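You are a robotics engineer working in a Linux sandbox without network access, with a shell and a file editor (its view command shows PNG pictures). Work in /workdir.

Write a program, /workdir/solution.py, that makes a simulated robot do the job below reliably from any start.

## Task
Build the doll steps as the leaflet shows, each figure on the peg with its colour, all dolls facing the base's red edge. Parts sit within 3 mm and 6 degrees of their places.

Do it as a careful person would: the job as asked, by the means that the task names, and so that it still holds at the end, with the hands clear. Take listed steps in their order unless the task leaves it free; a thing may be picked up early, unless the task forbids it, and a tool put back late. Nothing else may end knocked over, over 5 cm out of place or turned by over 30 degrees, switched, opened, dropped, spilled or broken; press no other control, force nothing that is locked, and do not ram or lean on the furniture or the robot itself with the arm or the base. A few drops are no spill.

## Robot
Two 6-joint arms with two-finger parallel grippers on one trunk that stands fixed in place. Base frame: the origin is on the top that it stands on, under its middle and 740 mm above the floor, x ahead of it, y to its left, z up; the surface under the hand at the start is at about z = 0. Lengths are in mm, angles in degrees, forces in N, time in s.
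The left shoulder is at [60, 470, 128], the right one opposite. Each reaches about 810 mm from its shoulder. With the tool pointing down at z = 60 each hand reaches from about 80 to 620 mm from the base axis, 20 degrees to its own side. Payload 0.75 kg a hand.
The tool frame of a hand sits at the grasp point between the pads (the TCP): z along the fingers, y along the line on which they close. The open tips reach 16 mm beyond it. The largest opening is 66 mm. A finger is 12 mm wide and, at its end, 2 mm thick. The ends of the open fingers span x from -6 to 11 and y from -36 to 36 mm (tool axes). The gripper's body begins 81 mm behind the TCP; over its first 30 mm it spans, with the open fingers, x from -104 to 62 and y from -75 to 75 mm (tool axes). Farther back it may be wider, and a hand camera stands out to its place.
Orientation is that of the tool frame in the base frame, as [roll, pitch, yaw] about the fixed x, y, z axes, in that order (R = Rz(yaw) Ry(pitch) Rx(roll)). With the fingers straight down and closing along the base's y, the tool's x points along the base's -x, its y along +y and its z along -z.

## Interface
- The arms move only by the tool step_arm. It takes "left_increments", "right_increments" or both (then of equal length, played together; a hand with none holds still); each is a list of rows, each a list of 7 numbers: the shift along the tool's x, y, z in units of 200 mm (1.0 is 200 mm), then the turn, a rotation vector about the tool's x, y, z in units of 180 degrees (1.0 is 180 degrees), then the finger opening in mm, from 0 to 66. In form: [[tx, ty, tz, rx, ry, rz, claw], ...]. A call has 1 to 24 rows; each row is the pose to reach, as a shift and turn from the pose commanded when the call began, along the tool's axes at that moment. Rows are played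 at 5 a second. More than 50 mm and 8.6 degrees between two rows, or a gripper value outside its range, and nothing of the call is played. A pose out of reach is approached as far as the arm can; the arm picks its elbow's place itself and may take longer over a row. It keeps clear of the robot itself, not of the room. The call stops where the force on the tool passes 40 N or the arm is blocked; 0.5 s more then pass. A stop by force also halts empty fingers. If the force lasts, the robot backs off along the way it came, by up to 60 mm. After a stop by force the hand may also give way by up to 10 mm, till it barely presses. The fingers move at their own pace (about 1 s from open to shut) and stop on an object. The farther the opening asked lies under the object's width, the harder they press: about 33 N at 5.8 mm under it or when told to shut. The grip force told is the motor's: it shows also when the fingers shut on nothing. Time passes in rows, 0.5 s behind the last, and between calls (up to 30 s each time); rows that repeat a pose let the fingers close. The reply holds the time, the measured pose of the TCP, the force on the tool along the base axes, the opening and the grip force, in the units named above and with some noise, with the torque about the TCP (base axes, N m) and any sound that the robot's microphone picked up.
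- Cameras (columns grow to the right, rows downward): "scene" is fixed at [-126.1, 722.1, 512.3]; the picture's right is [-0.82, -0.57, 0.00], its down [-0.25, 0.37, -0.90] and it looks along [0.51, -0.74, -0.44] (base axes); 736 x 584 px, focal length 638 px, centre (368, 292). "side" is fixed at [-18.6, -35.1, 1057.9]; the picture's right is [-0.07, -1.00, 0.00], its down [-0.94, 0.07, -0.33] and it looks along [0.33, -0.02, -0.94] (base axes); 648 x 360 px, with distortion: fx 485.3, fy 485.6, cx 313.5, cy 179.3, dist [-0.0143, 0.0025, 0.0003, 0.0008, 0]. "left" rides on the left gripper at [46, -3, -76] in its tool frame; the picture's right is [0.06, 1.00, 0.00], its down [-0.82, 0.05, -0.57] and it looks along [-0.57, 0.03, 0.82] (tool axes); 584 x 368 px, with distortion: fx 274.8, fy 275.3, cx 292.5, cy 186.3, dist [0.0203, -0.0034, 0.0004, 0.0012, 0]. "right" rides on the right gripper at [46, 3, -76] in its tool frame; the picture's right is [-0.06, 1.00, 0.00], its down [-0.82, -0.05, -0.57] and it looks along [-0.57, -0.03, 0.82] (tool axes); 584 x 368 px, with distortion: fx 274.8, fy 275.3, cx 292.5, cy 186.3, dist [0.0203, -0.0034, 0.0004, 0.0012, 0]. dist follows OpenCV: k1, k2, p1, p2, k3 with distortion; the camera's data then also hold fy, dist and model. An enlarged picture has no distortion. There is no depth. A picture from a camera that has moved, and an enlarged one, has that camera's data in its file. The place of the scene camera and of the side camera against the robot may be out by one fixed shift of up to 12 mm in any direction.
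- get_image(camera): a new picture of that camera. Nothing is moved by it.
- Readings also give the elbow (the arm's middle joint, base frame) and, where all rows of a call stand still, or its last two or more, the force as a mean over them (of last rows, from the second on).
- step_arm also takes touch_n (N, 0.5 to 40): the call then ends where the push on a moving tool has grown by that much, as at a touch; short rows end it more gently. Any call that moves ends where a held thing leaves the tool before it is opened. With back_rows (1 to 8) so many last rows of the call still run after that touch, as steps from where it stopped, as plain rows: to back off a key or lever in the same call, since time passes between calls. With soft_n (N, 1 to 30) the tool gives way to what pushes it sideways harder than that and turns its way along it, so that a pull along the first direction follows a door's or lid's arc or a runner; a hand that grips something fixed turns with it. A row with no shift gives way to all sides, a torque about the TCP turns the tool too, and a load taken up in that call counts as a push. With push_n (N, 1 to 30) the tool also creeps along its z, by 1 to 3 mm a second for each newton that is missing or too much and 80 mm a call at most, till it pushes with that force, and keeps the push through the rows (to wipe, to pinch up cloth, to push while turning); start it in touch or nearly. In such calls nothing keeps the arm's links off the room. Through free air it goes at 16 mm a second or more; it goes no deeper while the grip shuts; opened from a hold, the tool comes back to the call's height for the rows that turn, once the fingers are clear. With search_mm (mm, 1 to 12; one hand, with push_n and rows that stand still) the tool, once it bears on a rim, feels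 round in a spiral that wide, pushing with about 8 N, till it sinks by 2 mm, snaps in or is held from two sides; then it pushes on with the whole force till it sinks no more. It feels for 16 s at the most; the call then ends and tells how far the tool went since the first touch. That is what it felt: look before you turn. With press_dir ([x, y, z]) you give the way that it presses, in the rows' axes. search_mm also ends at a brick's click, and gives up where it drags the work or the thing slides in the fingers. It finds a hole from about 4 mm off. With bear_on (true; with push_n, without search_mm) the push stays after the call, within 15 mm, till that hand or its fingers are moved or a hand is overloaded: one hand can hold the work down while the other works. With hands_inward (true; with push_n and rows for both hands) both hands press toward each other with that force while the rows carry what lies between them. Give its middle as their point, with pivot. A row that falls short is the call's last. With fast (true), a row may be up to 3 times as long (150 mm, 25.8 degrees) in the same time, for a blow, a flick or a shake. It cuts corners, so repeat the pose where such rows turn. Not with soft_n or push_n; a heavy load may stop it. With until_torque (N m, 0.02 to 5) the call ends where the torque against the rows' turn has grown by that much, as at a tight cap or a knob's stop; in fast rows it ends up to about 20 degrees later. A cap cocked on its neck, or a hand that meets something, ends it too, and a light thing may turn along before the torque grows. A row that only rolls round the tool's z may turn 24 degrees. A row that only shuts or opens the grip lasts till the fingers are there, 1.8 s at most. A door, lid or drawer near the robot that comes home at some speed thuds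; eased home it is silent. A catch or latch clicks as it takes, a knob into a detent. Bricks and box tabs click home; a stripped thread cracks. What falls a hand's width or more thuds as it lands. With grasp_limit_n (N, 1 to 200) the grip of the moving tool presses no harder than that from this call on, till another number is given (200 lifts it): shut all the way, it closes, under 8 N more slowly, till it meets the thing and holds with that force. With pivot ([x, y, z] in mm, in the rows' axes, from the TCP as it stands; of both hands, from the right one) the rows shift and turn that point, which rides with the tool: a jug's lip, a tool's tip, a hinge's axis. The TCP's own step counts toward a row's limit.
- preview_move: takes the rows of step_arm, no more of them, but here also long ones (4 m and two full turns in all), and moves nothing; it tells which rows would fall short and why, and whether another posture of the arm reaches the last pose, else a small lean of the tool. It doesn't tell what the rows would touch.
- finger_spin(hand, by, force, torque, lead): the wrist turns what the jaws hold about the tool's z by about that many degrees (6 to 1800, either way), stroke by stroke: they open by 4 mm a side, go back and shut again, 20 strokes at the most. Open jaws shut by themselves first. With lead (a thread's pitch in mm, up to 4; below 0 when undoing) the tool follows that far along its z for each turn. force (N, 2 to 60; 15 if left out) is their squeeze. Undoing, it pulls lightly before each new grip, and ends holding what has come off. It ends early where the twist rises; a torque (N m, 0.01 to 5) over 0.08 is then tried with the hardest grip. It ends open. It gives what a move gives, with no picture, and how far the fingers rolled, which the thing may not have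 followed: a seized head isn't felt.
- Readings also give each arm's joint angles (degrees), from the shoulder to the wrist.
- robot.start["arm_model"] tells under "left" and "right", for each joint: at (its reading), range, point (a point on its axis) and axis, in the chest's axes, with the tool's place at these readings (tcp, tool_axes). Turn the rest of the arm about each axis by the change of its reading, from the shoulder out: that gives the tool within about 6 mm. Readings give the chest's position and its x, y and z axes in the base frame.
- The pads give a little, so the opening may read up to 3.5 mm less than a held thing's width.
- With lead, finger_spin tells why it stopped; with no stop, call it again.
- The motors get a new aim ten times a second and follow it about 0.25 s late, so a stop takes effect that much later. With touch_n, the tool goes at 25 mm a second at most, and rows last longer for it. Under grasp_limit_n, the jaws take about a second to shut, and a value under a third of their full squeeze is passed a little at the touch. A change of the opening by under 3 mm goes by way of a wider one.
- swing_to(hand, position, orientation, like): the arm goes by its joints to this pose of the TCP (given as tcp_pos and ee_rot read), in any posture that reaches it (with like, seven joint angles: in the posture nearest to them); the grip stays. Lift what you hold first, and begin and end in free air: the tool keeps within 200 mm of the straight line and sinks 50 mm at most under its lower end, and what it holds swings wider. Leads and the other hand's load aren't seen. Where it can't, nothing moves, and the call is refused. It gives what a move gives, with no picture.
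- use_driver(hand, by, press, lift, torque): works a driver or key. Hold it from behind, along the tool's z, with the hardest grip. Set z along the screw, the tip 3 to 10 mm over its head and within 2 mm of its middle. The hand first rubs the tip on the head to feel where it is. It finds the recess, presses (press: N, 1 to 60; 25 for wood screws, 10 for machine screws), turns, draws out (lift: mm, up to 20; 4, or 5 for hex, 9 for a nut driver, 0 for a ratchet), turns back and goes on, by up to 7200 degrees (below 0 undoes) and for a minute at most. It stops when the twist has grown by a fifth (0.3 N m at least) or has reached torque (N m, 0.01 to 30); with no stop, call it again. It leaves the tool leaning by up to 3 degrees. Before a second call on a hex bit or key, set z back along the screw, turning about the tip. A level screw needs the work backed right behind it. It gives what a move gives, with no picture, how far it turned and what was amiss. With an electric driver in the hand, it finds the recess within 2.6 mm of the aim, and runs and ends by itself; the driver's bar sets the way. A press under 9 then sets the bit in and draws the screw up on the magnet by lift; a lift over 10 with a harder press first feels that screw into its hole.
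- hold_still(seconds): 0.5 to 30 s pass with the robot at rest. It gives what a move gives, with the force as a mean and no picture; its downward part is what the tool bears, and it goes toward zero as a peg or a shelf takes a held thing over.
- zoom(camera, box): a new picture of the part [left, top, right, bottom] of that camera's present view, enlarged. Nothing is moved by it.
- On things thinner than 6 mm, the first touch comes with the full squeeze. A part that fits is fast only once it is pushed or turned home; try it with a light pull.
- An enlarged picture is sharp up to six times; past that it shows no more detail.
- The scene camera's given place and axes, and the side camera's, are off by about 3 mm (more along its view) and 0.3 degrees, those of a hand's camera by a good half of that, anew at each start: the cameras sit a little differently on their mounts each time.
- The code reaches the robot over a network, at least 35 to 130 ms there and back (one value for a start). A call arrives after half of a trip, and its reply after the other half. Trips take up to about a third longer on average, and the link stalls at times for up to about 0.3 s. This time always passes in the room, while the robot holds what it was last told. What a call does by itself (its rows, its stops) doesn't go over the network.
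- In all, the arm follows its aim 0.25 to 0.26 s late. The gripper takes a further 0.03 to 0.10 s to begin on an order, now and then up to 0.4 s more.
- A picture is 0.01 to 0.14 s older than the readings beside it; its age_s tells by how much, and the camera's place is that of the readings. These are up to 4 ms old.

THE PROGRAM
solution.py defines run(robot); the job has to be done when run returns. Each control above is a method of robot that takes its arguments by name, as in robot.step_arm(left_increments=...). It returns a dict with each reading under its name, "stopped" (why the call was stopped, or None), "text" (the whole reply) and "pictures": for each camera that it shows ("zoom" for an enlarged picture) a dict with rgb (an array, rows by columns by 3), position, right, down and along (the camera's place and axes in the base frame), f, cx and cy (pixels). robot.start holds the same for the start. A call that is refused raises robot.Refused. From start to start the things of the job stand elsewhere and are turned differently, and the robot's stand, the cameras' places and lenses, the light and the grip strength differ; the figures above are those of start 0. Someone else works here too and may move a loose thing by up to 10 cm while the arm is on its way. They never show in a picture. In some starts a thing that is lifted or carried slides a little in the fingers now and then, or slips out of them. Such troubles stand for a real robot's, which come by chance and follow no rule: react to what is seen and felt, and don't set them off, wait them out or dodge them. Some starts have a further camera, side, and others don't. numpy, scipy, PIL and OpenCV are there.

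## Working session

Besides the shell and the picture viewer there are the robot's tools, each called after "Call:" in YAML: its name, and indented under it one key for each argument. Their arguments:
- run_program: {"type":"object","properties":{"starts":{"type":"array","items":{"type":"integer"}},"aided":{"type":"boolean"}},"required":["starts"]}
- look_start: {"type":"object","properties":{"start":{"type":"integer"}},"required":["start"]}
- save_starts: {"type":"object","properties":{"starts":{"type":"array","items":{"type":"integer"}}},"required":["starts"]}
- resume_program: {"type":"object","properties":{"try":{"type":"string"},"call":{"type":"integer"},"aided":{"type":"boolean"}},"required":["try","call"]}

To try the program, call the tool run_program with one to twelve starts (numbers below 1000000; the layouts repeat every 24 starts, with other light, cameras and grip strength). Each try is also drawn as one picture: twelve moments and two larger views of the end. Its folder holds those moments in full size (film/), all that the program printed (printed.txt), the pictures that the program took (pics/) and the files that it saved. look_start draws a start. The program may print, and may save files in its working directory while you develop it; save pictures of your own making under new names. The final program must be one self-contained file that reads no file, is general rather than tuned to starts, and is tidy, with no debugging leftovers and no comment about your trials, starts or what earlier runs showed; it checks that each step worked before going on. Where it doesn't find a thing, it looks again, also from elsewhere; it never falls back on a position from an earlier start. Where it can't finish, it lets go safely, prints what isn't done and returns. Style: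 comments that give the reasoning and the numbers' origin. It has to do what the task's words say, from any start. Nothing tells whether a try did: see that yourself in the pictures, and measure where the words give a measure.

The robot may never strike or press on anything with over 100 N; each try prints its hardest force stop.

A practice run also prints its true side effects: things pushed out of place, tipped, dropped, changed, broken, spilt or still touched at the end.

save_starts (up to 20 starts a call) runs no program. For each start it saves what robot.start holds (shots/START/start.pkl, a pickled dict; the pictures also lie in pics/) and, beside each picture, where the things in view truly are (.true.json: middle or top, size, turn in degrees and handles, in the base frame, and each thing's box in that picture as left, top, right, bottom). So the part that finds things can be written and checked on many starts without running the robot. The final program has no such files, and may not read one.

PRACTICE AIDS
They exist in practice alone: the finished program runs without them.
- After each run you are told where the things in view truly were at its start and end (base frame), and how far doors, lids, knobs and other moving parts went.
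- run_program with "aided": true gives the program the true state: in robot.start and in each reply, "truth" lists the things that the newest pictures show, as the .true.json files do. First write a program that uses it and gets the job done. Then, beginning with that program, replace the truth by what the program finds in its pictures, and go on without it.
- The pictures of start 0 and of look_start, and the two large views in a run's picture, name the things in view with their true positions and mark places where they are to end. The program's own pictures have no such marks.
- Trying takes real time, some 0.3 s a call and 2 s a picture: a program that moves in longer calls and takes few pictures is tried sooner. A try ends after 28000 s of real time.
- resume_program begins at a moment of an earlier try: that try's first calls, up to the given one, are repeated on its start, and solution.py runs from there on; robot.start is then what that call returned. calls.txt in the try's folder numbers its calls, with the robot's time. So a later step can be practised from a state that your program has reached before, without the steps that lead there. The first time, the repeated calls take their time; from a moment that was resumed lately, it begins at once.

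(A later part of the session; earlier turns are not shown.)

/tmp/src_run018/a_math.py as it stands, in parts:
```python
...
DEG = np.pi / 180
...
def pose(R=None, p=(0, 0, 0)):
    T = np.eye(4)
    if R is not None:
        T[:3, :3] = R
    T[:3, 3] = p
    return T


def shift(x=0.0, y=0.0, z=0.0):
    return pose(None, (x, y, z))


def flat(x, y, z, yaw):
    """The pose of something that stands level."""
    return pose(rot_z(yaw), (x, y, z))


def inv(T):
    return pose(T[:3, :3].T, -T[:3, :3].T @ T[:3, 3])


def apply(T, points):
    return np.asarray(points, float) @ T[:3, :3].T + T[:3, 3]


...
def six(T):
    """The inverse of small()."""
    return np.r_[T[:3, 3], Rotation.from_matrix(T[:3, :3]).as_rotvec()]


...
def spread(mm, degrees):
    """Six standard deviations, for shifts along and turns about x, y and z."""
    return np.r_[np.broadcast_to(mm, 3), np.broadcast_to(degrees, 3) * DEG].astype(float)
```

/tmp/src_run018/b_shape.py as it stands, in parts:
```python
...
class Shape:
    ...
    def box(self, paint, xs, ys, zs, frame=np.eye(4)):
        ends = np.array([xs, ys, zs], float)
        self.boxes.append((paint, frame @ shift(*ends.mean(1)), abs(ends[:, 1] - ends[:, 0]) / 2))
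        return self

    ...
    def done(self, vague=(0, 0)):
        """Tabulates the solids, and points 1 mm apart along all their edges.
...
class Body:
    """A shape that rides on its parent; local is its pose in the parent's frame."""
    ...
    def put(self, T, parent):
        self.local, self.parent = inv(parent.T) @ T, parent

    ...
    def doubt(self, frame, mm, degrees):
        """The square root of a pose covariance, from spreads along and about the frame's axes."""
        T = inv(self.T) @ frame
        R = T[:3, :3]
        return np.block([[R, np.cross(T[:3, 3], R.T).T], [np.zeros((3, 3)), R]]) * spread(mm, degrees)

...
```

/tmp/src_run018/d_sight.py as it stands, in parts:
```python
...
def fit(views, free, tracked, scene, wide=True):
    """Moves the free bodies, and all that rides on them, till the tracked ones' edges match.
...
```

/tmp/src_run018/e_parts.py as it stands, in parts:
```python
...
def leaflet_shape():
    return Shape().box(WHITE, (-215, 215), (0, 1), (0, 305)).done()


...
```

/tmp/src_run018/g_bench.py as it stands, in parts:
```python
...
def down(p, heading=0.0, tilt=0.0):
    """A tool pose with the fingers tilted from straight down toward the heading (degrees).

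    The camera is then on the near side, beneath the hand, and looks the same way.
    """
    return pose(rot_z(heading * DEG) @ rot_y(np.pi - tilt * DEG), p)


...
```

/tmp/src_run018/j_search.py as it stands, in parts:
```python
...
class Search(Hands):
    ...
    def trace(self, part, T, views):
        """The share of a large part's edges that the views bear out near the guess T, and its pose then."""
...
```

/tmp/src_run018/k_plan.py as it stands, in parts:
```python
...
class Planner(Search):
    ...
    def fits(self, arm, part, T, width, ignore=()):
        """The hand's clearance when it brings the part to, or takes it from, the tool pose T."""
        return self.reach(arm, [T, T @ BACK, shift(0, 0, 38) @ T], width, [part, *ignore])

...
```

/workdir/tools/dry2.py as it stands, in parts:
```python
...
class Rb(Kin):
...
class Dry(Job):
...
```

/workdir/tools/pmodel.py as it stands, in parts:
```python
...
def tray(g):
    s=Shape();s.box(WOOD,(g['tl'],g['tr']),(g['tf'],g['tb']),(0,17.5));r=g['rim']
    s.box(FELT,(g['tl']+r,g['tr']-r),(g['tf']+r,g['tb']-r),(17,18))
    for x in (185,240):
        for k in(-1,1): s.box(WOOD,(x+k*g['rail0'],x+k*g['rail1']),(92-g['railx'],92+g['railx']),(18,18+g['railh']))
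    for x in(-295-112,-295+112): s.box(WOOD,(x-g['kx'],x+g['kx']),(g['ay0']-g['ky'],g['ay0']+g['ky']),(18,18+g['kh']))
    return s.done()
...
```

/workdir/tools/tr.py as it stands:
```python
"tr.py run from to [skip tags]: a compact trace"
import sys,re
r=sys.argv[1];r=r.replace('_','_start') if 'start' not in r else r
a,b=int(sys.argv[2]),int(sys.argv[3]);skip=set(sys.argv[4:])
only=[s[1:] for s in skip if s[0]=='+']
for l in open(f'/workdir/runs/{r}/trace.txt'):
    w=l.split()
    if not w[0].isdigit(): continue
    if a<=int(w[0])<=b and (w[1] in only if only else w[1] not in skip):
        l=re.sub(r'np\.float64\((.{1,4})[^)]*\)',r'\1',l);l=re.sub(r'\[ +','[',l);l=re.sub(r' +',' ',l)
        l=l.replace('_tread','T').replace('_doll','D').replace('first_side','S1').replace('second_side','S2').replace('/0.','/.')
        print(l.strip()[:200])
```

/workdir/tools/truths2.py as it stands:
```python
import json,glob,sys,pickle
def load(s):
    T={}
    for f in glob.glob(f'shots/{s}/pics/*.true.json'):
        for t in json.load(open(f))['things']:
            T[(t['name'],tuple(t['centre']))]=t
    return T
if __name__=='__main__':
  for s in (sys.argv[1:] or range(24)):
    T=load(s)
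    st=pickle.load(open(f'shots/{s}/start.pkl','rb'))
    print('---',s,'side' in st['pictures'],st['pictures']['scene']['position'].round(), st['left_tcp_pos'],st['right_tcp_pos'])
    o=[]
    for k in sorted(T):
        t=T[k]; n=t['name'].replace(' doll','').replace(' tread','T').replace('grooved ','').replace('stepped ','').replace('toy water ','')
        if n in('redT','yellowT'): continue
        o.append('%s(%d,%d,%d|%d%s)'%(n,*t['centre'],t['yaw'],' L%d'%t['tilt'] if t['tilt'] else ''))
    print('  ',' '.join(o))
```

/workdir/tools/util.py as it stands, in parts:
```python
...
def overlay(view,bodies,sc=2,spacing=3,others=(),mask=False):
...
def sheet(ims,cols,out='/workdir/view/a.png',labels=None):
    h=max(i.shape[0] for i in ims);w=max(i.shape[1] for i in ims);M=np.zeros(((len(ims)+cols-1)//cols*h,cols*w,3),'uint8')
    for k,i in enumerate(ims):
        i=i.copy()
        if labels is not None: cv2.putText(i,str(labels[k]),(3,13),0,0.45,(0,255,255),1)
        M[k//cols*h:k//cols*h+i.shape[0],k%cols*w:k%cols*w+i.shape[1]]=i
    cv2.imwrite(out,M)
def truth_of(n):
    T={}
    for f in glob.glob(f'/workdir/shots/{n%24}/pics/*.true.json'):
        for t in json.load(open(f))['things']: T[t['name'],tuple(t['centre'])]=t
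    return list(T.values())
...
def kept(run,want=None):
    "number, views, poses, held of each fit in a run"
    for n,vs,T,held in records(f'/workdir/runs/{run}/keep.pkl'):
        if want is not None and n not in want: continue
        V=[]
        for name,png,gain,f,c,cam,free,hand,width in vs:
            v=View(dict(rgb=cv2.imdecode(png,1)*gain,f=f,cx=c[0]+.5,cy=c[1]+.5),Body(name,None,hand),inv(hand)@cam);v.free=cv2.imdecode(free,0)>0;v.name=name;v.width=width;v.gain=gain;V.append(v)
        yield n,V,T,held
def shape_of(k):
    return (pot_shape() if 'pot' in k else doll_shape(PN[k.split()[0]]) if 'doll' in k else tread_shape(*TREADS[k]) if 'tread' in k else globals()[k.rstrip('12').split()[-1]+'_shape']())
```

```bash
cd /workdir; python3 tools/tr.py 018_1 250 700 SHORT fit settle face | cut -c1-170 | head -90
```

```text
257 line right [-0.56 -0.17 -1.29] [0.04 -0. 0.26 -0.01 -0.11 0.04] [6.4 5.7 0.4]
258 line right [-0.5 0.08 -0.62] [0.02 -0.1 0.28 0.07 -0.2 0.03] [7.6 8.1 0.2]
260 at grasp [0.51 -0.26 0.39 -0.03 0.21 -0.03]
262 width 19.10
264 line right [0.16 0.03 -0.53] [-0.01 -0.09 0.25 0.02 -0.28 0.29] [1.5 -0.2 -2.8]
267 facing red doll -17.54 3.17 0.27
267 aside red doll [430. -415. 18.] -81.54 1.00
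279 line right [-0.33 0.15 -0.36] [0.01 0.17 -0.17 -0.11 0.32 -0.18] [0.4 -0.1 2.3]
281 line right [-0.39 -0. 1.38] [-0.07 -0.1 -0.14 -0.03 0.44 -0.07] [-1.7 -1.7 7.5]
284 line right [0.33 -0.16 -0.35] [0.03 -0.07 0.15 -0.01 -0.34 0.05] [0.9 -0.7 -2.5]
293 facing yellow doll -125.68 5.65 0.63
294 take yellow doll right [0. 0. 50. -92.23 120.2 27.32] 1.05
299 line right [-0.51 0.72 0.34] [0.16 -0.06 0.06 -0.32 -0.17 0.31] [-4.8 -5.9 -0.7]
301 line right [-0.24 -0.25 -0.29] [0.1 0.01 -0.04 -0.42 0.13 0.44] [-6.3 -7. -0.3]
302 at grasp [-0.06 0.15 0.22 0.12 0.02 0.06]
306 width 19.10
309 line right [0.22 0.18 -1.08] [0.02 0.07 0.07 -0.07 -0.17 0.01] [-2.9 -2.2 -0.2]
312 facing yellow doll -12.71 11.85 0.40
312 aside yellow doll [130. -85. 0.] -10.30 1.00
321 line right [-0.27 -0.37 -1.46] [-0.15 0.14 0.11 0.78 -0.33 -0.85] [-0.2 0.1 1.7]
322 line right [-0.5 0.97 1.75] [-0.09 -0.24 0.03 0.48 -0.41 -0.73] [-0.7 -2.8 7.6]
325 line right [-0.56 -0.48 -0.72] [0.12 -0.02 0.22 -0.39 -0.19 0.53] [0.4 3.7 -1.7]
331 base [334.91 -16.01 18. ] -88.48
331 stroke right 15 15 [-122.5 -60. 29. -113.44 113.44 25.15]
337 line right [0.08 -1.92 -5.13] [-0.03 0.03 0.89 -0.07 -0.31 0.32] [-1.8 -9.5 -1.4]
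340 line right [-1.64 -0.74 1.21] [0.16 -0.1 -0.05 -0.06 0.46 0.04] [-1.4 -3.9 3.7]
348 at grasp [-0.66 0.52 -1.13 0.01 -0.32 -0.27]
351 width 11.00
355 line right [4.12 -0.41 0.32] [-0.34 0.3 -0.57 -0.15 0.43 2.14] [1.8 10.9 -0.4]
360 line right [2.31 0.55 0.5 ] [-0.21 0.11 -0.25 -0.11 0.05 2.45] [1.8 7.8 -0.6]
368 TROUBLE base the right arm fell short of its aim
377 line right [-0.16 -0.19 -1.36] [0.07 0.07 0.2 -0.24 -0.28 0.04] [1.8 4.9 -1.4]
385 TROUBLE base the base is not where it was
394 base [314.4 -38.13 22.75] -45.71
394 stroke right 7 7 [-122.5 0. 29. -113.44 113.44 25.15]
399 line right [-0.19 0.16 0.01] [0.01 0.11 -0.24 0.13 0.31 -0.08] [-0.4 -4.3 0.2]
400 line right [0.16 1.19 -0.85] [0. 0.35 -0.47 0.14 0.26 -0.11] [-1.1 -3.1 0.5]
405 at grasp [-0.08 0.36 -0.06 -0.16 -0.04 0.05]
409 width 11.00
413 line right [6.31 0.65 6.05] [-0.65 -0.44 -0.26 0.04 -0.16 2.14] [2.1 7. 1.9]
418 line right [7.25 -2.2 4.71] [-0.67 -0.5 -0.03 -0.54 0.31 2.51] [-2.1 -11.4 7.1]
424 line right [-0.25 -0.27 -2.36] [-0.05 0.15 0.2 0.25 -0.27 -0.35] [1.9 5.5 -1.3]
428 base [319.96 -16.92 18. ] -36.09
428 stroke right 3 3 [-122.5 0. 29. -113.44 113.44 25.15]
433 line right [0.04 0.14 0.37] [-0.02 -0.09 0.11 0.03 -0.21 -0.19] [-1.1 -4.9 0.6]
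434 line right [-0.02 0.83 2.03] [-0.05 -0.22 0.05 0.22 -0.25 -0.29] [-1.5 -5.5 3. ]
444 at grasp [-1.53 0.04 -1.03 0.14 -0.42 -0.36]
448 width 11.00
450 line right [5.89 -2.17 0.04] [-0.66 -0.15 0.32 -0.07 -0.37 2.01] [0.7 3.4 -2.1]
456 line right [-0.38 -0.53 -1.86] [0.01 0.02 0.35 0.01 -0.37 -0.11] [1.8 6.5 -2.3]
459 base [319.89 -17.03 18. ] -35.48
459 stroke right 3 3 [-122.5 0. 29. -113.44 113.44 25.15]
464 line right [0.26 0.03 -0.33] [-0.02 0.02 0.04 -0.05 -0.11 0.07] [-0.9 -5.6 0. ]
466 line right [-0.52 0.5 1.39] [0.12 -0.18 0.11 -0.3 -0.18 0.45] [-2. -4.6 0.9]
467 at grasp [-1.15 0.79 -0.98 0.19 -0.27 0.09]
471 width 11.00
473 line right [5.53 -2.23 0.42] [-0.55 -0.17 0.27 -0.32 -0.19 2.71] [2.3 5.1 0.2]
479 line right [0.03 -0.76 -1.45] [-0.05 -0.03 0.34 0.05 -0.32 -0.18] [1.8 5.4 -1.3]
482 base [319.83 -16.72 18. ] -35.49
482 stroke right 3 3 [-122.5 0. 29. -113.44 113.44 25.15]
487 line right [-0.12 0.33 -0.52] [0.02 0. 0.17 -0.09 -0.36 -0.12] [-1.4 -5.2 0.8]
488 line right [-0.08 1.4 1.61] [0.11 -0.09 -0.05 -0.34 -0.26 0.28] [-1.7 -6.3 1.6]
499 at grasp [-1.39 1.07 -0.81 0.02 -0.46 -0.39]
504 width 11.00
508 TROUBLE base the right arm fell short of its aim
517 line right [-0.68 -0.14 -1.84] [0.13 -0. 0.44 -0.32 -0.57 0.23] [2.1 5.8 -1.9]
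523 base [319.21 -17.28 20.95] -34.98
523 stroke right 3 3 [-122.5 0. 29. -113.44 113.44 25.15]
528 line right [0.81 1.14 0.58] [-0.12 0.05 -0.14 0.22 -0.23 -0.3 ] [-0.9 -4.9 0.7]
530 line right [1.25 1.11 0.6 ] [-0.12 0.06 -0.14 0.06 -0.24 -0.1 ] [-1.7 -5.3 -0.4]
533 at grasp [0.1 -0.03 0.99 -0.03 0.4 -0.14]
537 width 11.00
540 line right [4.73 -1.08 5.87] [-0.42 -0.52 -0.27 -0.29 0.64 2.37] [-3.9 -11. 9.3]
546 line right [-0.15 0. -1.86] [-0.05 0.1 0.21 0.19 -0.36 -0.29] [1.9 5.1 -1.2]
549 base [320.38 -15.15 18. ] -35.25
549 stroke right 3 3 [-122.5 0. 29. -113.44 113.44 25.15]
554 line right [-0.14 0.03 -0.05] [0.04 0.1 -0.21 -0.03 0.33 0.18] [-1. -4.9 0.3]
556 line right [-0.73 1.16 2.16] [0.15 -0.13 -0.15 -0.17 0.06 0.06] [-2.1 -5.1 3.3]
567 at grasp [-1.63 0.8 -0.98 0.18 -0.21 -0.7 ]
571 width 11.00
574 line right [4.89 -1.6 0.24] [-0.48 -0.05 0.06 -0.23 -0.01 2.63] [3.6 6.9 -1.1]
582 line right [0.22 -0.41 -1.7 ] [-0. -0.03 0.45 -0.21 -0.6 0.21] [1.5 5.6 -0.6]
585 base [320.14 -15.31 18. ] -34.87
585 stroke right 3 3 [-122.5 0. 29. -113.44 113.44 25.15]
590 line right [0.09 0.24 -0.13] [-0.07 -0.03 0.11 0.22 -0.28 -0.61] [-1.2 -5.5 1. ]
592 line right [-0.52 0.55 1.5 ] [0.05 -0.25 0.23 -0.05 -0.4 0.05] [-1.5 -5. 1.5]
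594 at grasp [-0.51 0.8 -1.28 -0.09 -0.35 -0.21]
598 width 11.00
601 line right [4.31 -1.62 0.2 ] [-0.52 -0.08 0.11 0.14 -0.05 2.26] [1.1 4.6 0.4]
606 line right [-0.03 -0.29 -1.47] [-0.06 0.08 0.14 0.2 -0.17 -0.22] [1. 5. -1.5]
```

```bash
cd /workdir; cat tools/sub.py tools/dry2.py tools/fakerobot.py; python3 tools/tr.py 018_10 0 3000 +found +TROUBLE +take +aside +noway +base +stroke | cut -c1-150 | head -90; python3 tools/truths2.py 8 10 12 16 23
```

```text
def sub(p,a,b,n=1):
    p='/workdir/'+(p if '/' in p else 'src/'+p);s=open(p).read();assert a in s,(p,a);open(p,'w').write(s.replace(a,b,n))
def cut(p,a,b,new):
    "replace from the text a up to (not including) the text b"
    p='/workdir/'+(p if '/' in p else 'src/'+p);s=open(p).read();i=s.index(a);j=s.index(b,i) if b else len(s);open(p,'w').write(s[:i]+new+s[j:])
"whole job on a kinematic stand-in with perfect sight: dry2.py starts..."
import os;os.environ["OMP_NUM_THREADS"]="1"
from util import *
from fakerobot import Kin
import c_arm,l_job,j_search,i_hands,g_bench,k_plan
from l_job import *
c_arm.LAG[:]=0
LOG=[]
for m in(l_job,j_search,i_hands,g_bench,k_plan): m.TRACE=lambda *a:LOG.append(a)
class Rb(Kin):
    class Refused(Exception): pass
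    def hold_still(s,seconds): return s.r
class R:
    found=1
    def shows(s,*a): return True
class Dry(Job):
    def take_stock(s):
        n=s.n;tray,B=true_bodies(n);s.tray.local=tray.T;s.things=[s.tray];rng=np.random.default_rng(n)
        S=sorted([B['side1'],B['side2']],key=lambda b:-b.T[1,3]);B['first side'],B['second side']=S;B['pot']=B['toy water pot'];G=Ground([s.room,s.tray])
        for p in [s.base,*s.racked,*s.figures.values()]:
            b=B[p.name];p.put(b.T,s.tray);t=getattr(b,'truth',None)
            if t and t['tilt']:
                Rm=rot_z(rng.uniform(0,6.3))@rot_x(t['tilt']*DEG);p.put(pose(Rm,G.rest(p.shape,Rm[None],np.array([t['centre'][:2]]))[0]),s.tray)
            s.things.append(p)
        s.things.append(Body('leaflet',leaflet_shape(),shift(-200,212,0)@pose(rot_x(-33*DEG)),s.tray));s.overview(False)
    def measure(s,*a): return R()
    def read_face(s,arm,d): d.yaw_doubt=1.5*DEG*(d.kind=='doll')
    def find(s,parts,*a): s.things+=parts
    def pick(s,a,p,g): s.robot.want=g.width;Job.pick(s,a,p,g)
if __name__=='__main__':
  for n in map(int,sys.argv[1:]):
    LOG.clear();rb=Rb(n);t=time.time();j=Dry(rb);j.n=n;j.build()
    for a in j.arms: j.park(a)
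    o=[]
    for a in LOG:
        if a[0]=='take': o.append(a[1][:3]+('L' if a[2]=='left' else '')+'%.1f'%a[4])
        if a[0]=='aside': o.append('>(%d,%d%s)'%(*a[2][:2],'' if a[4]>.9 else ' lying'))
        if a[0]=='detour': o.append('~%d'%a[2])
        if a[0]=='stroke': o.append('B%s%d/%d'%(a[1][0],a[2],a[3]))
        if a[0] in('TROUBLE','noway'): o.append('!'+str(a[-1]))
    print(n,'%.0fs'%(time.time()-t),'rows',rb.rows,'missing',[p.name for p in j.places if not p.seated],' '.join(o).replace(' >','>'),flush=True)
"kinematic stand-in to catch plain errors offline"
from util import *
class Kin:
    def __init__(s,n):
        s.start=pickle.load(open(f'/workdir/shots/{n%24}/start.pkl','rb'));s.r=dict(s.start);s.r['stopped']=None;s.r['text']='';s.rows=0;s.calls=0
        s.A={h:Arm(s,h) for h in('left','right')}
    def put(s,h,T):
        s.cmd=getattr(s,'cmd',{});s.cmd[h]=T;a=s.A[h];q=a.joints(T);T=a.links(q+a.lag(q))[2]
        s.r[h+'_tcp_pos']=T[:3,3];s.r[h+'_ee_rot']=Rotation.from_matrix(T[:3,:3]).as_euler('xyz',degrees=True);return s.r
    def swing_to(s,hand,position,orientation): return s.put(hand,pose(Rotation.from_euler('xyz',orientation,degrees=True).as_matrix(),position))
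    def step_arm(s,**k):
        (h,rows),=k.items();h=h.split('_')[0];s.rows+=len(rows);s.calls+=1
        s.r[h+'_grip_width']=rows[-1][6] or s.want
        return s.put(h,s.cmd[h]@small(np.array(rows[-1][:6])*np.repeat([200,np.pi],3)))
    def zoom(s,camera,box): return dict(pictures=dict(zoom=dict(rgb=np.full((372,584,3),100,'uint8'),f=280.,cx=293.,cy=188.)))
85 found base [385.52 68.71 28. ] 0.00 2.25 2.62
143 found black doll [333.79 -290.58 52.5 ] 0.00 2.43 1.26
143 found red doll [549.67 -263.78 34.5 ] 0.00 2.17 1.69
143 found pot [379.56 -391. 48. ] 0.00 2.15 1.79
143 found yellow doll [437.46 -323.45 47.9 ] 0.00 2.11 1.19
143 found purple doll [340.45 -107.33 47.9 ] 0.00 1.62 1.29
143 found blue doll [279.01 -90.14 47.9 ] 0.00 1.61 1.20
143 found pink doll [235.14 -464.75 29.9 ] 0.00 1.57 0.82
143 found white doll [138.33 47.2 29.9 ] 0.00 1.44 1.15
143 found green doll [405.32 -90.61 47.9 ] 0.00 1.42 1.14
143 found orange doll [558.11 -31.63 13.81] 98.00 1.09 0.81
172 take blue doll right [0. 0. 50. -113.44 113.44 25.15] 0.00
196 aside blue doll [235. -190. 18.] -32.01 1.00
220 take purple doll right [0. 0. 50. -96.66 125.97 21.43] 0.25
245 aside purple doll [385. -520. 0.] -98.75 1.00
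278 take green doll right [0. 0. 50. -113.44 113.44 25.15] 0.00
298 aside green doll [130. -145. 0.] -12.15 1.00
320 take white doll right [0. 0. 50. -138.73 106.45 9.7 ] 1.95
343 aside white doll [445. -445. 0.] -86.28 1.00
368 take red doll right [0. 0. 50. -142.52 82.28 31.6 ] 0.50
384 aside red doll [250. -280. 18.] -45.00 1.00
411 found orange doll [556.4 -31.23 20.94] 76.95 0.94 0.57
415 TROUBLE orange doll no hand reaches the orange doll
430 found orange doll [563.21 -33.56 14.61] 89.92 0.89 0.52
436 TROUBLE orange doll no hand reaches the orange doll
445 base [341.51 47.94 18. ] 5.74
445 stroke right 12 12 [-122.5 0. 29. -113.44 113.44 25.15]
487 base [308.34 31.11 18. ] -28.54
487 take first side right [0. 15. 55. -115.23 115.23 22.4 ] 0.00
564 take first side right [0. 15. 55. -115.23 115.23 22.4 ] 0.00
639 take first side right [0. 15. 55. -115.23 115.23 22.4 ] 0.00
902 TROUBLE first side the first side does not go in
906 aside first side [421.18 -145.7 18. ] -89.03 1.00
956 take first side right [0. 15. 55. -115.23 115.23 22.4 ] 0.00
1166 take second side right [0. 15. 55. -115.23 115.23 22.4 ] 0.00
1240 found orange doll [561.67 -32.9 11.83] 98.00 0.84 0.48
1245 TROUBLE orange doll no hand reaches the orange doll
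1261 found orange doll [561.79 -32.14 16.44] 86.35 0.88 0.52
1268 TROUBLE orange doll no hand reaches the orange doll
1275 take green tread left [0. 0. 13.8 -1.72 159.73 9.77] 0.70
1358 take yellow tread left [0. 0. 11. 0. 160. 0.] 0.00
1435 take red tread left [0. 0. 11. 0. 160. 0.] 0.00
1507 take arch left [0. 0. 94. 0. 158. 0.] 0.00
1594 take black doll right [0. 0. 50. -113.44 113.44 25.15] 0.00
1673 take pot right [0. 0. 23. -113.44 113.44 25.15] 0.00
1752 take red doll right [0. 0. 50. -108.54 108.54 32.15] 0.80
1829 found orange doll [563.08 -34.75 12.02] 98.00 1.01 0.53
1835 TROUBLE orange doll no hand reaches the orange doll
1853 found orange doll [564.38 -32.6 15.8 ] 91.60 1.08 0.54
1859 TROUBLE orange doll no hand reaches the orange doll
1863 take green doll right [0. 0. 50. -113.44 113.44 25.15] 0.00
1932 take purple doll right [0. 0. 50. -113.44 113.44 25.15] 0.00
2047 take white doll right [0. 0. 50. -113.44 113.44 25.15] 0.00
2140 take pink doll right [0. 0. 50. -113.44 113.44 25.15] 0.00
2227 take blue doll right [0. 0. 50. -113.44 113.44 25.15] 0.00
2326 take yellow doll right [0. 0. 50. -113.44 113.44 25.15] 0.00
2449 found orange doll [562.01 -32.71 20.53] 98.00 1.03 0.50
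2454 TROUBLE orange doll no hand reaches the orange doll
2475 found orange doll [564.44 -32.74 15.63] 93.48 1.15 0.53
2480 TROUBLE orange doll no hand reaches the orange doll
--- 8 True [ 64. 867. 381.] [318.0, 152.8, 232.9] [344.1, -78.3, 231.8]
   black(150,-150,35|64) blue(280,-460,12|-162 L98) green(140,-26,12|-68 L98) greenT(395,322,35|-90) base(330,27,28|-90) orange(204,73,48|-83) pink(343,-323,48|124) purple(569,-11,12|78 L98) red(199,-340,53|-173) side(423,-213,78|-90) side(423,-158,78|-90) pot(426,-313,48|-79) white(159,-211,30|5) yellow(532,-88,30|70)
--- 10 True [ 102. -914.  381.] [323.4, 140.5, 233.9] [324.1, -140.3, 273.2]
   black(334,-288,53|-74) blue(279,-90,48|-77) green(405,-89,48|-96) greenT(385,334,35|-89) base(341,49,28|6) orange(562,-31,12|-107 L98) pink(236,-462,30|-159) purple(342,-106,48|149) red(551,-260,35|-75) side(419,-145,78|-89) side(420,-200,78|-89) pot(380,-387,48|-117) white(140,49,30|-105) yellow(439,-322,48|-140)
--- 12 True [-188.  685.  522.] [338.8, 96.8, 232.9] [313.2, -162.1, 260.7]
   black(435,-56,53|162) blue(475,-138,48|132) green(353,-445,48|-12) greenT(383,278,35|-89) base(270,-20,28|90) orange(455,-386,48|105) pink(203,-444,48|121) purple(571,-346,12|88 L98) red(547,-107,35|-75) side(416,-256,78|-89) side(416,-201,78|-89) pot(527,-302,30|-88) white(304,-337,48|179) yellow(404,-111,48|149)
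--- 16 True [576. 829. 368.] [344.0, 76.8, 231.7] [302.6, -182.2, 287.8]
   black(306,-430,53|-8) blue(366,-301,48|-136) green(131,-330,30|-38) greenT(416,274,35|-92) base(342,-19,28|-92) orange(166,64,30|174) pink(560,-331,12|-58 L98) purple(228,-177,48|105) red(226,-257,53|-160) side(428,-261,78|-92) side(429,-206,78|-92) pot(168,-355,13|147 L104) white(482,-77,48|156) yellow(162,-168,30|-4)
--- 23 True [ 372. -887.  546.] [269.0, 105.0, 287.9] [269.5, -103.1, 282.4]
   black(389,-282,53|53) blue(222,-308,48|62) green(225,-466,30|17) greenT(392,299,35|-89) base(255,33,28|-164) orange(283,-147,48|78) pink(131,-134,30|-151) purple(530,-90,30|114) red(462,-36,53|8) side(426,-180,78|-89) side(427,-235,78|-89) pot(443,-371,48|-159) white(575,-271,12|-103 L98) yellow(180,-360,30|104)
```

```bash
cd /workdir; python3 tools/tr.py 018_10 405 440 SHORT | cut -c1-150; cat tools/show.py
```

```text
406 fit #66 r 0.90 tray:57/.96 base:69/.97
406 face right 0 [30, 230, 0.83]
410 fit #67 r 0.52 tray:7/.86 S1:31/.61
411 found orange doll [556.4 -31.23 20.94] 76.95 0.94 0.57
411 face right 15 [30, 230, 1.0]
413 fit #68 r 0.67 tray:74/.99 S1:32/.62 orangeD:55/.38
413 fit #69 r 0.84 tray:74/.99 S1:32/.62 orangeD:61/.90
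414 fit #70 r 0.84 tray:73/1.00 S1:32/.62 orangeD:57/.89
415 fit #71 r 0.89 tray:25/1.00 orangeD:163/.93
415 facing orange doll -159.72 15.85 0.34
415 TROUBLE orange doll no hand reaches the orange doll
419 face right 15 [30, 180, 1.0]
421 fit #72 r 0.85 tray:12/1.00 orangeD:78/.94
422 fit #73 r 0.85 orangeD:185/.89
422 facing orange doll 20.22 16.87 0.24
422 face right 0 [30, 230, 0.83]
425 fit #74 r 0.42 S1:35/.54
425 face right 60 [30, 230, 0.83]
429 fit #75 r 0.87 tray:57/.96 base:90/.91
430 found orange doll [563.21 -33.56 14.61] 89.92 0.89 0.52
430 face right 75 [30, 140, 1.0]
434 fit #76 r 0.78 tray:52/.94 arch:8/.50 base:120/.97 orangeD:86/.52
435 fit #77 r 0.72 orangeD:221/.76
435 facing orange doll -176.15 4.31 0.41
436 TROUBLE orange doll no hand reaches the orange doll
"show.py cols scale run:n,n,n ..."
import sys;sys.path.insert(0,'/workdir/tools')
from util import *
ims=[];lab=[];sc=float(sys.argv[2])
for a in sys.argv[3:]:
    r,ns=a.split(':');r=r.replace('_','_start') if 'start' not in r else r
    for n in ns.split(','):
        I=cv2.imread(f'/workdir/runs/{r}/fits/{int(n):04d}.jpg')
        for k in range(0,len(I),372): ims.append(cv2.resize(I[k:k+372],None,fx=sc,fy=sc,interpolation=cv2.INTER_AREA));lab.append(r.replace('start','')+' #'+n)
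sheet(ims,int(sys.argv[1]),labels=lab)
```

```bash
cd /workdir; python3 tools/show.py 2 1 018_10:70,72,76,77
```

```text
(no output)
```

View /workdir/view/a.png

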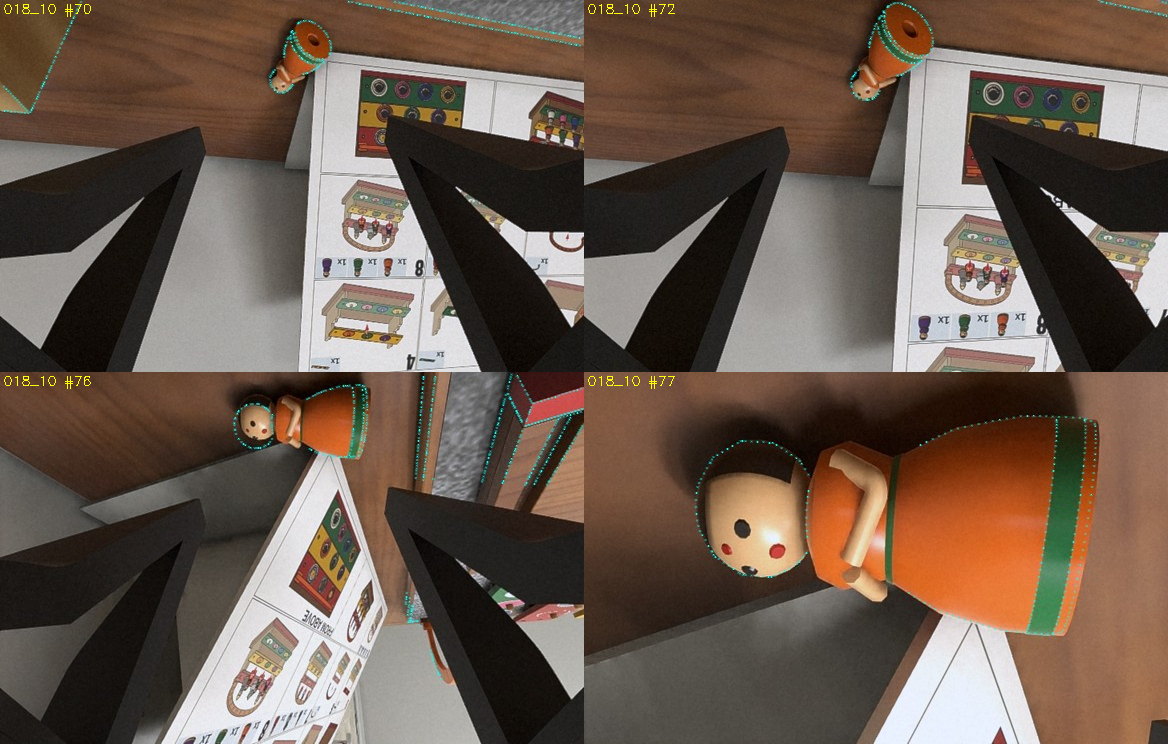

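```bash
cd /workdir/tools; cat > ly1.py <<'E'
from dry2 import *
def world(run,n,start):
    (_,V,T,held),=kept(run,{n})
    j=Dry(Rb(start));j.tray.local=T['tray'];j.things=[j.tray]
    for p in [j.base,*j.racked,*j.figures.values()]:
        if p.name in T: p.put(T[p.name],j.tray);j.things.append(p)
    l=Body('leaflet',leaflet_shape(),np.eye(4),j.tray);l.put(T['leaflet'],j.tray);j.things.append(l);j.leaflet=l
    return j
if __name__=='__main__':
  for n in (71,73,77):
    j=world('018_start10',n,10);d=j.figures[ORANGE]
    print(d.T[:3,3],d.T[:3,2],'leaflet',apply(j.leaflet.T,[(215,0,0),(215,0,100)]))
    spin = np.arctan2(-d.T[2, 0], d.T[2, 1]) + np.pi
    for h,w in((6,30),(9,30),(14,28),(31,21),(50,19)):
        res=[]
        for aside,tilt,roll,short,extra in product((0,-15,15,-30,30),(52,44,62,90,115,130,140),(0,np.pi),(6,9,12),(20,13,8)):
            T=d.T@flat(0,0,0,spin+aside*DEG)@down((0,0,h),90,tilt)@flat(0,0,-short,roll)
            for a in j.arms:
                if T[2,2]<-.5: res.append((round(j.fits(a,d,T,w+extra),1),a.name,aside,tilt,round(roll),short,extra))
        res.sort(reverse=True);print(h,[tuple(map(lambda x:x if isinstance(x,str) else float(x),r)) for r in res[:3]])
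E
python3 ly1.py; grep -i leaflet /workdir/runs/018_start10/*.txt | cut -c1-250 | head; python3 - <<'E'
from util import *
for n in (8,10):
  for t in truth_of(n):
    if 'leaf' in t['name'] or t.get('tilt',0)>30: print(n,t)
E
```

```text
[533.28 -23.27  19.31] [ 0.95 -0.28 -0.16] leaflet [[553.17 -27.71  -0.09]
 [612.58 -24.88  80.3 ]]
6 [(8.8, 'right', 15.0, 115.0, 3.0, 12.0, 8.0), (8.1, 'right', 15.0, 115.0, 3.0, 12.0, 13.0), (7.8, 'left', -15.0, 130.0, 3.0, 12.0, 8.0)]
9 [(8.3, 'right', 15.0, 115.0, 3.0, 12.0, 8.0), (7.7, 'right', 15.0, 115.0, 3.0, 12.0, 13.0), (6.8, 'right', 15.0, 115.0, 3.0, 12.0, 20.0)]
14 [(6.6, 'right', 15.0, 130.0, 3.0, 12.0, 8.0), (6.2, 'right', 15.0, 130.0, 3.0, 12.0, 13.0), (6.2, 'right', 15.0, 115.0, 0.0, 12.0, 8.0)]
31 [(-1.5, 'right', 15.0, 130.0, 0.0, 12.0, 13.0), (-1.7, 'right', 30.0, 130.0, 0.0, 12.0, 13.0), (-1.7, 'right', 30.0, 130.0, 0.0, 12.0, 8.0)]
50 [(-5.5, 'right', 15.0, 140.0, 0.0, 12.0, 20.0), (-5.5, 'right', 15.0, 140.0, 0.0, 12.0, 13.0), (-5.5, 'right', 15.0, 140.0, 0.0, 12.0, 8.0)]
[533.33 -23.7   18.85] [ 0.95 -0.28 -0.16] leaflet [[553.17 -27.71  -0.09]
 [612.58 -24.88  80.3 ]]
6 [(8.3, 'right', 15.0, 115.0, 3.0, 12.0, 8.0), (7.7, 'right', 15.0, 115.0, 3.0, 12.0, 13.0), (7.5, 'left', -15.0, 130.0, 3.0, 12.0, 8.0)]
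9 [(7.9, 'right', 15.0, 115.0, 3.0, 12.0, 8.0), (7.2, 'right', 15.0, 115.0, 3.0, 12.0, 13.0), (6.3, 'right', 15.0, 115.0, 3.0, 12.0, 20.0)]
14 [(6.3, 'right', 15.0, 130.0, 3.0, 12.0, 8.0), (5.9, 'right', 15.0, 130.0, 3.0, 12.0, 13.0), (5.8, 'right', 15.0, 115.0, 0.0, 12.0, 8.0)]
31 [(-1.4, 'right', 15.0, 130.0, 0.0, 12.0, 8.0), (-1.7, 'right', 15.0, 130.0, 0.0, 12.0, 13.0), (-2.0, 'right', 30.0, 130.0, 0.0, 12.0, 13.0)]
50 [(-6.1, 'right', 15.0, 140.0, 0.0, 12.0, 20.0), (-6.1, 'right', 15.0, 140.0, 0.0, 12.0, 13.0), (-6.1, 'right', 15.0, 140.0, 0.0, 12.0, 8.0)]
[535.58 -23.95  17.66] [ 0.95 -0.28 -0.15] leaflet [[553.21 -27.69  -0.09]
 [612.62 -24.85  80.3 ]]
6 [(7.2, 'right', 15.0, 115.0, 3.0, 12.0, 8.0), (6.5, 'right', 15.0, 115.0, 3.0, 12.0, 13.0), (5.6, 'right', 15.0, 115.0, 3.0, 12.0, 20.0)]
9 [(6.4, 'right', 15.0, 115.0, 3.0, 12.0, 8.0), (6.0, 'right', 15.0, 115.0, 3.0, 12.0, 13.0), (5.5, 'right', 15.0, 130.0, 3.0, 12.0, 8.0)]
14 [(4.6, 'right', 15.0, 115.0, 0.0, 12.0, 8.0), (4.0, 'right', 15.0, 115.0, 0.0, 12.0, 13.0), (3.9, 'right', 15.0, 130.0, 3.0, 12.0, 8.0)]
31 [(-1.8, 'right', 30.0, 130.0, 0.0, 12.0, 8.0), (-2.3, 'right', 15.0, 130.0, 0.0, 12.0, 13.0), (-2.6, 'right', 15.0, 130.0, 0.0, 12.0, 20.0)]
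50 [(-6.3, 'right', 15.0, 140.0, 0.0, 12.0, 8.0), (-6.4, 'right', 30.0, 130.0, 0.0, 9.0, 8.0), (-6.4, 'right', 15.0, 140.0, 0.0, 12.0, 13.0)]
/workdir/runs/018_start10/trace.txt:  80 leaflet [272. 316. 319. 434. 461. 326. 323. 290. 277. 229. 226. 145.  95. 122.  65.  45.]
8 {'name': 'blue doll', 'centre': [280.0, -460.0, 12.0], 'size': [30.0, 30.0, 59.0], 'yaw': -162.0, 'tilt': 98, 'foot_top_z': [-13.0, 37.0]}
8 {'name': 'purple doll', 'centre': [569.0, -11.0, 12.0], 'size': [30.0, 30.0, 59.0], 'yaw': 78.0, 'tilt': 98, 'foot_top_z': [-10.0, 34.0], 'box': [165, 220, 196, 255]}
8 {'name': 'green doll', 'centre': [140.0, -26.0, 12.0], 'size': [30.0, 30.0, 59.0], 'yaw': -68.0, 'tilt': 98, 'foot_top_z': [-13.0, 37.0]}
10 {'name': 'orange doll', 'centre': [562.0, -31.0, 12.0], 'size': [30.0, 30.0, 59.0], 'yaw': -107.0, 'tilt': 98, 'foot_top_z': [-7.0, 31.0]}
```

```bash
cd /workdir/tools; cat > lf1.py <<'E'
from util import *
ims=[]
for run,ns in (('018_start10',(2,9,70,76)),):
  last=list(kept(run,{70}))[0][2]
  for n,V,T,h in kept(run,set(ns)):
    l=Body('l',leaflet_shape(),last['leaflet'])
    ims.append(overlay(V[0],[l],1))
sheet(ims,2)
E
python3 lf1.py
```

```text
(no output)
```

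View /workdir/view/a.png

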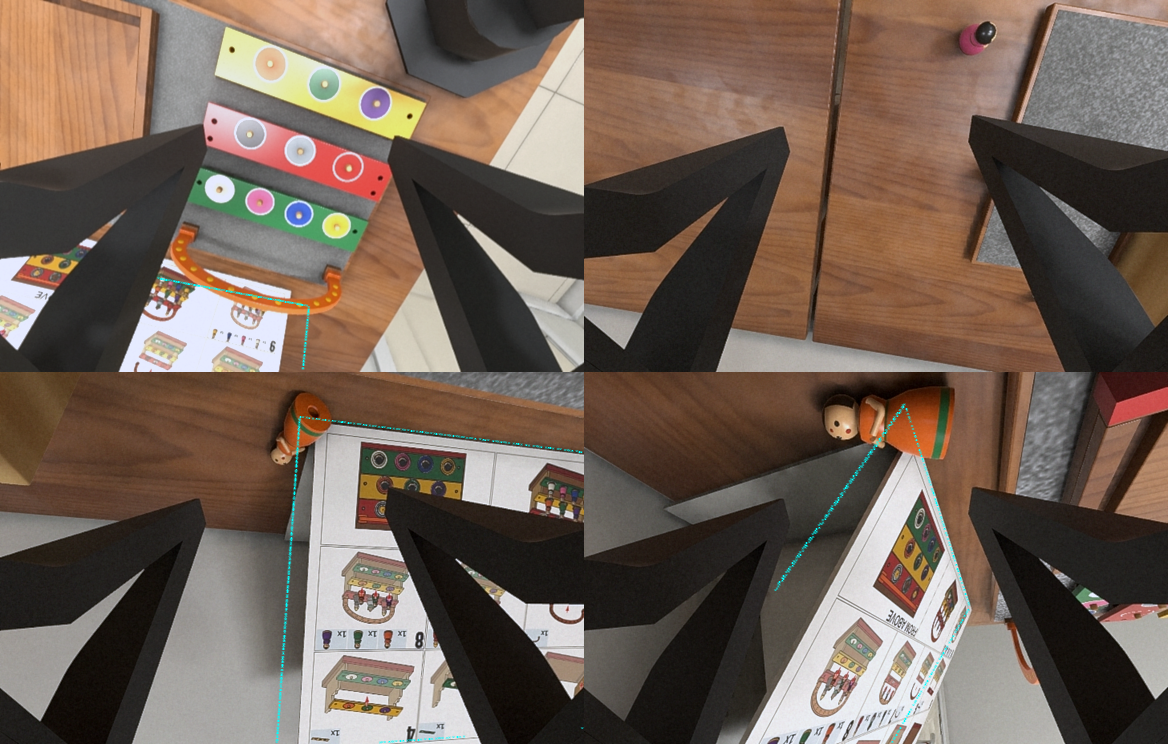

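```bash
cd /workdir/tools; cat > lf2.py <<'E'
from util import *
for s in map(int,sys.argv[1:]):
  run='018_start%d'%s
  tr=open(f'/workdir/runs/{run}/trace.txt').read().split(' leaflet ')[0]
  N=int([l for l in tr.splitlines() if ' fit ' in l][-1].split('#')[1].split()[0])
  views=[V[0] for n,V,T,h in kept(run,set(range(N-11,N+1)))]
  T=list(kept(run,{N+1}))[0][2]
  scene=[Body(k,shape_of(k),v) for k,v in T.items() if k!='leaflet']
  print(s,'now',six(inv(T['tray'])@T['leaflet'])/spread(1,1))
  for w in (190,197,204,210,215,222):
    best=[]
    for dx in (-30,0,30):
      l=Body('l',Shape().box(WHITE,(-w,w),(0,1),(0,w*1.414)).done(),T['leaflet']@shift(dx))
      r=fit(views,{l:l.doubt(pose(T['tray'][:3,:3],l.T[:3,3]),(20,10,0),(5,0,3))},[l],[l,*scene]);best.append((r.score,r.support[l],r.seen[l],six(inv(T['tray'])@l.T)/spread(1,1)))
    print('  ',w,*[np.round(x,2) for x in max(best,key=lambda b:b[0])])
E
(python3 lf2.py 10 1 > /tmp/a.txt &  python3 lf2.py 8 13 > /tmp/b.txt; wait); cat /tmp/a.txt /tmp/b.txt
```

```text
10 now [-145.89  219.31   -0.    -36.49   -0.54    1.72]
   190 438.44 0.74 355 [-172.92  218.43    0.01  -27.52   -0.64    1.55]
   197 433.54 0.75 352 [-166.18  218.62    0.01  -27.27   -0.64    1.55]
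   204 464.97 0.8 342 [-158.9   218.86   -0.    -27.91   -0.63    1.57]
   210 513.15 0.95 337 [-153.02  218.98   -0.    -29.41   -0.64    1.66]
   215 466.69 0.78 361 [-145.81  219.34   -0.    -36.61   -0.54    1.71]
   222 477.73 0.72 386 [-145.21  219.37   -0.    -40.39   -0.52    1.84]
1 now [-178.97  218.36   -0.    -34.22    0.13   -0.42]
   190 435.54 0.81 316 [-201.35  218.38    0.    -27.72    0.15   -0.38]
   197 444.85 0.83 320 [-194.48  218.34    0.    -27.5     0.14   -0.37]
   204 476.23 0.88 317 [-187.41  218.3    -0.    -27.77    0.13   -0.33]
   210 492.01 0.94 313 [-181.2   218.19   -0.    -29.4     0.1    -0.26]
   215 474.8 0.77 357 [-178.78  218.36   -0.    -34.34    0.13   -0.42]
   222 468.0 0.7 391 [-173.03  218.33   -0.    -40.32    0.11   -0.44]
8 now [-226.48  209.72    0.    -31.28    0.34   -1.08]
   190 509.07 0.82 374 [-201.6   209.3    -0.02  -31.33    0.36   -1.15]
   197 498.87 0.81 368 [-208.52  209.39   -0.02  -31.36    0.35   -1.13]
   204 519.06 0.84 369 [-215.73  209.5    -0.    -31.28    0.36   -1.15]
   210 565.88 0.92 371 [-221.99  209.62    0.    -30.9     0.36   -1.12]
   215 525.39 0.85 367 [-226.51  209.72    0.    -31.24    0.34   -1.08]
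   222 518.01 0.81 379 [-233.58  209.88    0.    -31.21    0.34   -1.09]
13 now [-220.11  211.45    0.    -34.79    1.03   -3.25]
   190 451.19 0.71 368 [-244.35  212.85    0.    -28.03    1.16   -3.03]
   197 423.35 0.77 343 [-215.24  211.3    -0.    -34.01    1.07   -3.33]
   204 474.76 0.92 329 [-220.9   211.46    0.    -28.83    1.17   -3.12]
   210 500.74 0.87 342 [-224.44  211.56    0.    -29.59    1.12   -3.03]
   215 451.2 0.72 362 [-220.94  211.56    0.    -34.51    1.04   -3.28]
   222 485.98 0.67 433 [-218.39  211.48    0.    -44.69    0.92   -3.9 ]
```

```bash
cd /workdir; python3 tools/tr.py 018_10 487 720 SHORT settle facing | cut -c1-150
```

```text
487 fit #84 r 0.87 tray:181/.79 S1:23/.83 greenT:60/.97 yellowT:12/1.00 arch:71/.86 base:262/.93
487 base [308.34 31.11 18. ] -28.54
487 check first side [295.77 -101.81 -12. 0. 0. -60.44] 0.00
487 take first side right [0. 15. 55. -115.23 115.23 22.4 ] 0.00
492 fit #85 r 0.81 tray:201/.86 S1:130/.81 S2:76/.76 base:20/1.00
494 line right [-0.09 -0.43 -1.18] [0.04 -0.02 0.33 -0.29 -0.35 0.05] [1.1 1. 1.8]
495 line right [1.1 1.26 -0.01] [0.06 0.2 -0.26 -0.22 -0.1 0.27] [-3.9 -3.9 0.2]
496 fit #86 r 0.72 tray:108/.81 S1:154/.84 S2:55/.33
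497 at grasp [-0.35 -0.69 0.97 0.08 -0.28 0.03]
501 width 8.00
504 line right [-0.41 0.37 -1.78] [0.12 0.42 -0.37 -0.06 0.54 0.17] [-0.2 0.7 -4.2]
505 fit #87 r 0.82 tray:180/.88 S1:62/.84 S2:89/.76
510 face left -60 [50, 210, 1.0]
510 detour left 22 3
518 fit #88 rl 0.58 tray:106/.58 S1:219/.62 arch:30/.00 base:340/.62
518 err first side [-1.01 -1.25 32.57 0.51 -0.34 0.26]
520 line right [0.48 -0.49 -1.98] [-0.02 0.31 -0.26 -0.1 0.4 0.1 ] [0.9 0.5 1.4]
523 fit #89 rl 0.76 tray:112/.72 S1:242/.75 arch:40/.00 base:266/.94
523 err first side [-0.85 0.39 10.29 -0.73 0.98 0.27]
535 fit #90 rl 0.77 tray:111/.70 S1:244/.76 arch:35/.00 base:280/.93
535 err first side [-0.56 1.15 12.44 0.6 0.57 0.07]
541 fit #91 rl 0.78 tray:108/.78 S1:233/.76 arch:37/.00 base:308/.91
541 err first side [-0.77 0.48 14.47 0.89 0.69 0.03]
546 entered [-0.66 -0.1 4.08 -0.21 0.19 0.23] [-1. -3.8 -0.2]
549 line right [-0.27 0.82 1.43] [-0.05 -0.1 -0.06 0.33 -0.14 -0.5 ] [-0.3 -1.1 10.8]
552 fit #92 rl 0.71 tray:107/.79 S1:187/.79 arch:42/.00 base:335/.75
552 err first side [0.68 0.67 0.14 0.6 -0.69 -0.02]
561 line right [-0.39 -0.38 -1.42] [-0.01 -0.1 0.45 0.1 -0.4 -0.1 ] [1.3 7.5 0.3]
564 fit #93 lr 0.81 tray:137/.88 S1:159/.86 S2:15/.20 greenT:30/.90 redT:38/.95 arch:31/.77 base:200/.78
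564 check first side [0.09 1.02 0.58 0.95 0.54 0.1 ] 0.00
564 check first side [0.09 1.02 0.58 0.95 0.54 0.1 ] 0.00
564 take first side right [0. 15. 55. -115.23 115.23 22.4 ] 0.00
567 fit #94 r 0.92 tray:86/.99 S1:128/.93 greenT:37/.89 redT:45/.98 arch:37/.92 base:39/.95
569 line right [0.34 0.25 -0.56] [-0.06 0.05 0.03 0.11 -0.16 0.06] [-1.2 -6.8 -0.1]
570 line right [1.05 -0.26 -0.6 ] [-0.14 0. 0.12 0.11 -0.18 -0.13] [-1.5 -6.7 0.4]
572 fit #95 r 0.90 tray:48/.94 S1:168/.92 greenT:28/.86 redT:39/.97 arch:40/.88 base:29/1.00
573 at grasp [-0.15 -0.31 0.54 -0.09 -0.12 -0.24]
576 width 8.00
579 line right [-0.26 -0.13 -1.9 ] [0.07 0.09 0.18 -0.17 -0.16 0.19] [0.9 5.1 -1.7]
581 fit #96 r 0.81 tray:46/.98 S1:80/.90 arch:18/.00 base:44/1.00
583 face left -60 [50, 210, 1.0]
587 fit #97 rl 0.62 tray:113/.50 S1:218/.72 arch:20/.00 base:389/.64
587 err first side [0.75 -1.47 39.92 -0.36 0.16 -0.26]
589 line right [-0.51 -0.12 -1.23] [0.12 0.2 -0.19 -0.26 0.31 0.39] [0.2 0.3 1.8]
593 fit #98 rl 0.73 tray:115/.70 S1:276/.65 arch:36/.00 base:259/.95
593 err first side [-2.89 0.33 10.35 0.37 1.57 0.95]
600 fit #99 rl 0.79 tray:120/.82 S1:273/.79 arch:33/.00 base:266/.92
600 err first side [0.35 -0.39 12.93 -0.15 -0.13 -0.25]
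610 fit #100 rl 0.79 tray:121/.83 S1:259/.80 arch:31/.00 base:267/.90
610 err first side [-0.88 1.16 14.16 0.8 0.39 -0.13]
623 entered [-0.79 0.37 4.5 -0. 0.18 0.19] [-0.2 -1.3 1.1]
627 line right [-0.23 1.52 1.49] [0. 0.13 -0.5 0.21 0.21 -0.37] [0.5 1.4 4.7]
630 fit #101 rl 0.69 tray:124/.78 S1:213/.74 arch:36/.00 base:288/.73
630 err first side [0.15 1.56 0.45 0.4 -0.52 -0.11]
637 line right [-1.62 0.36 -1.89] [0.15 0.08 0.21 0.04 -0.23 -0.12] [2.3 6.8 -0.2]
639 fit #102 lr 0.80 tray:146/.82 S1:159/.82 S2:20/.20 greenT:29/.93 redT:29/.97 arch:31/.87 base:201/.84
639 check first side [-0.01 1.16 0.6 0.91 0.4 0.09] 0.00
639 check first side [-0.01 1.16 0.6 0.91 0.4 0.09] 0.00
639 take first side right [0. 15. 55. -115.23 115.23 22.4 ] 0.00
643 fit #103 r 0.92 tray:84/.95 S1:127/.93 greenT:35/.91 redT:45/1.00 arch:36/.92 base:42/.98
644 line right [-0.03 -0.09 -0.64] [0.04 0.12 -0.12 -0.13 0.18 -0.1 ] [-1.4 -6.3 -0.7]
646 line right [0.24 -0.17 -0.99] [-0.03 0.26 -0.35 0.06 0.45 0.06] [-1.5 -7.2 -0.1]
647 fit #104 r 0.88 tray:48/.94 S1:157/.89 greenT:32/.91 redT:42/.95 arch:35/.77 base:31/1.00
647 at grasp [0.45 -0.33 0.9 0.11 0.23 0.26]
652 width 8.00
656 line right [-0.93 -0.17 -3.12] [0.06 0.34 -0.12 0.11 0.25 -0.05] [0.2 -0.2 -3.5]
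658 fit #105 r 0.80 tray:44/1.00 S1:77/.94 arch:22/.00 base:36/1.00
660 face left -60 [50, 210, 1.0]
664 fit #106 rl 0.63 tray:112/.54 S1:214/.77 arch:22/.00 base:393/.64
664 err first side [0.32 -1.36 39.68 -0.61 0.34 -0.4 ]
667 line right [-0.05 0.47 -0.75] [-0.03 0.32 -0.5 0.21 0.46 -0.12] [0.8 -0.6 3.8]
670 fit #107 rl 0.59 tray:108/.65 S1:264/.76 arch:35/.00 base:309/.50
670 err first side [0.61 -1.08 15.69 -0.53 -0.34 -0.17]
679 fit #108 rl 0.62 tray:117/.68 S1:264/.73 arch:32/.00 base:295/.58
679 err first side [-0.65 0.22 16.12 -0.51 0.96 0.29]
699 fit #109 rl 0.58 tray:118/.65 S1:264/.74 arch:25/.00 base:302/.49
699 err first side [-0.8 0.81 15.37 0.08 0.57 0.23]
719 entered [-1.39 2.29 15.25 1.11 0.16 0.07] [-2.4 -9.2 10.6]
```

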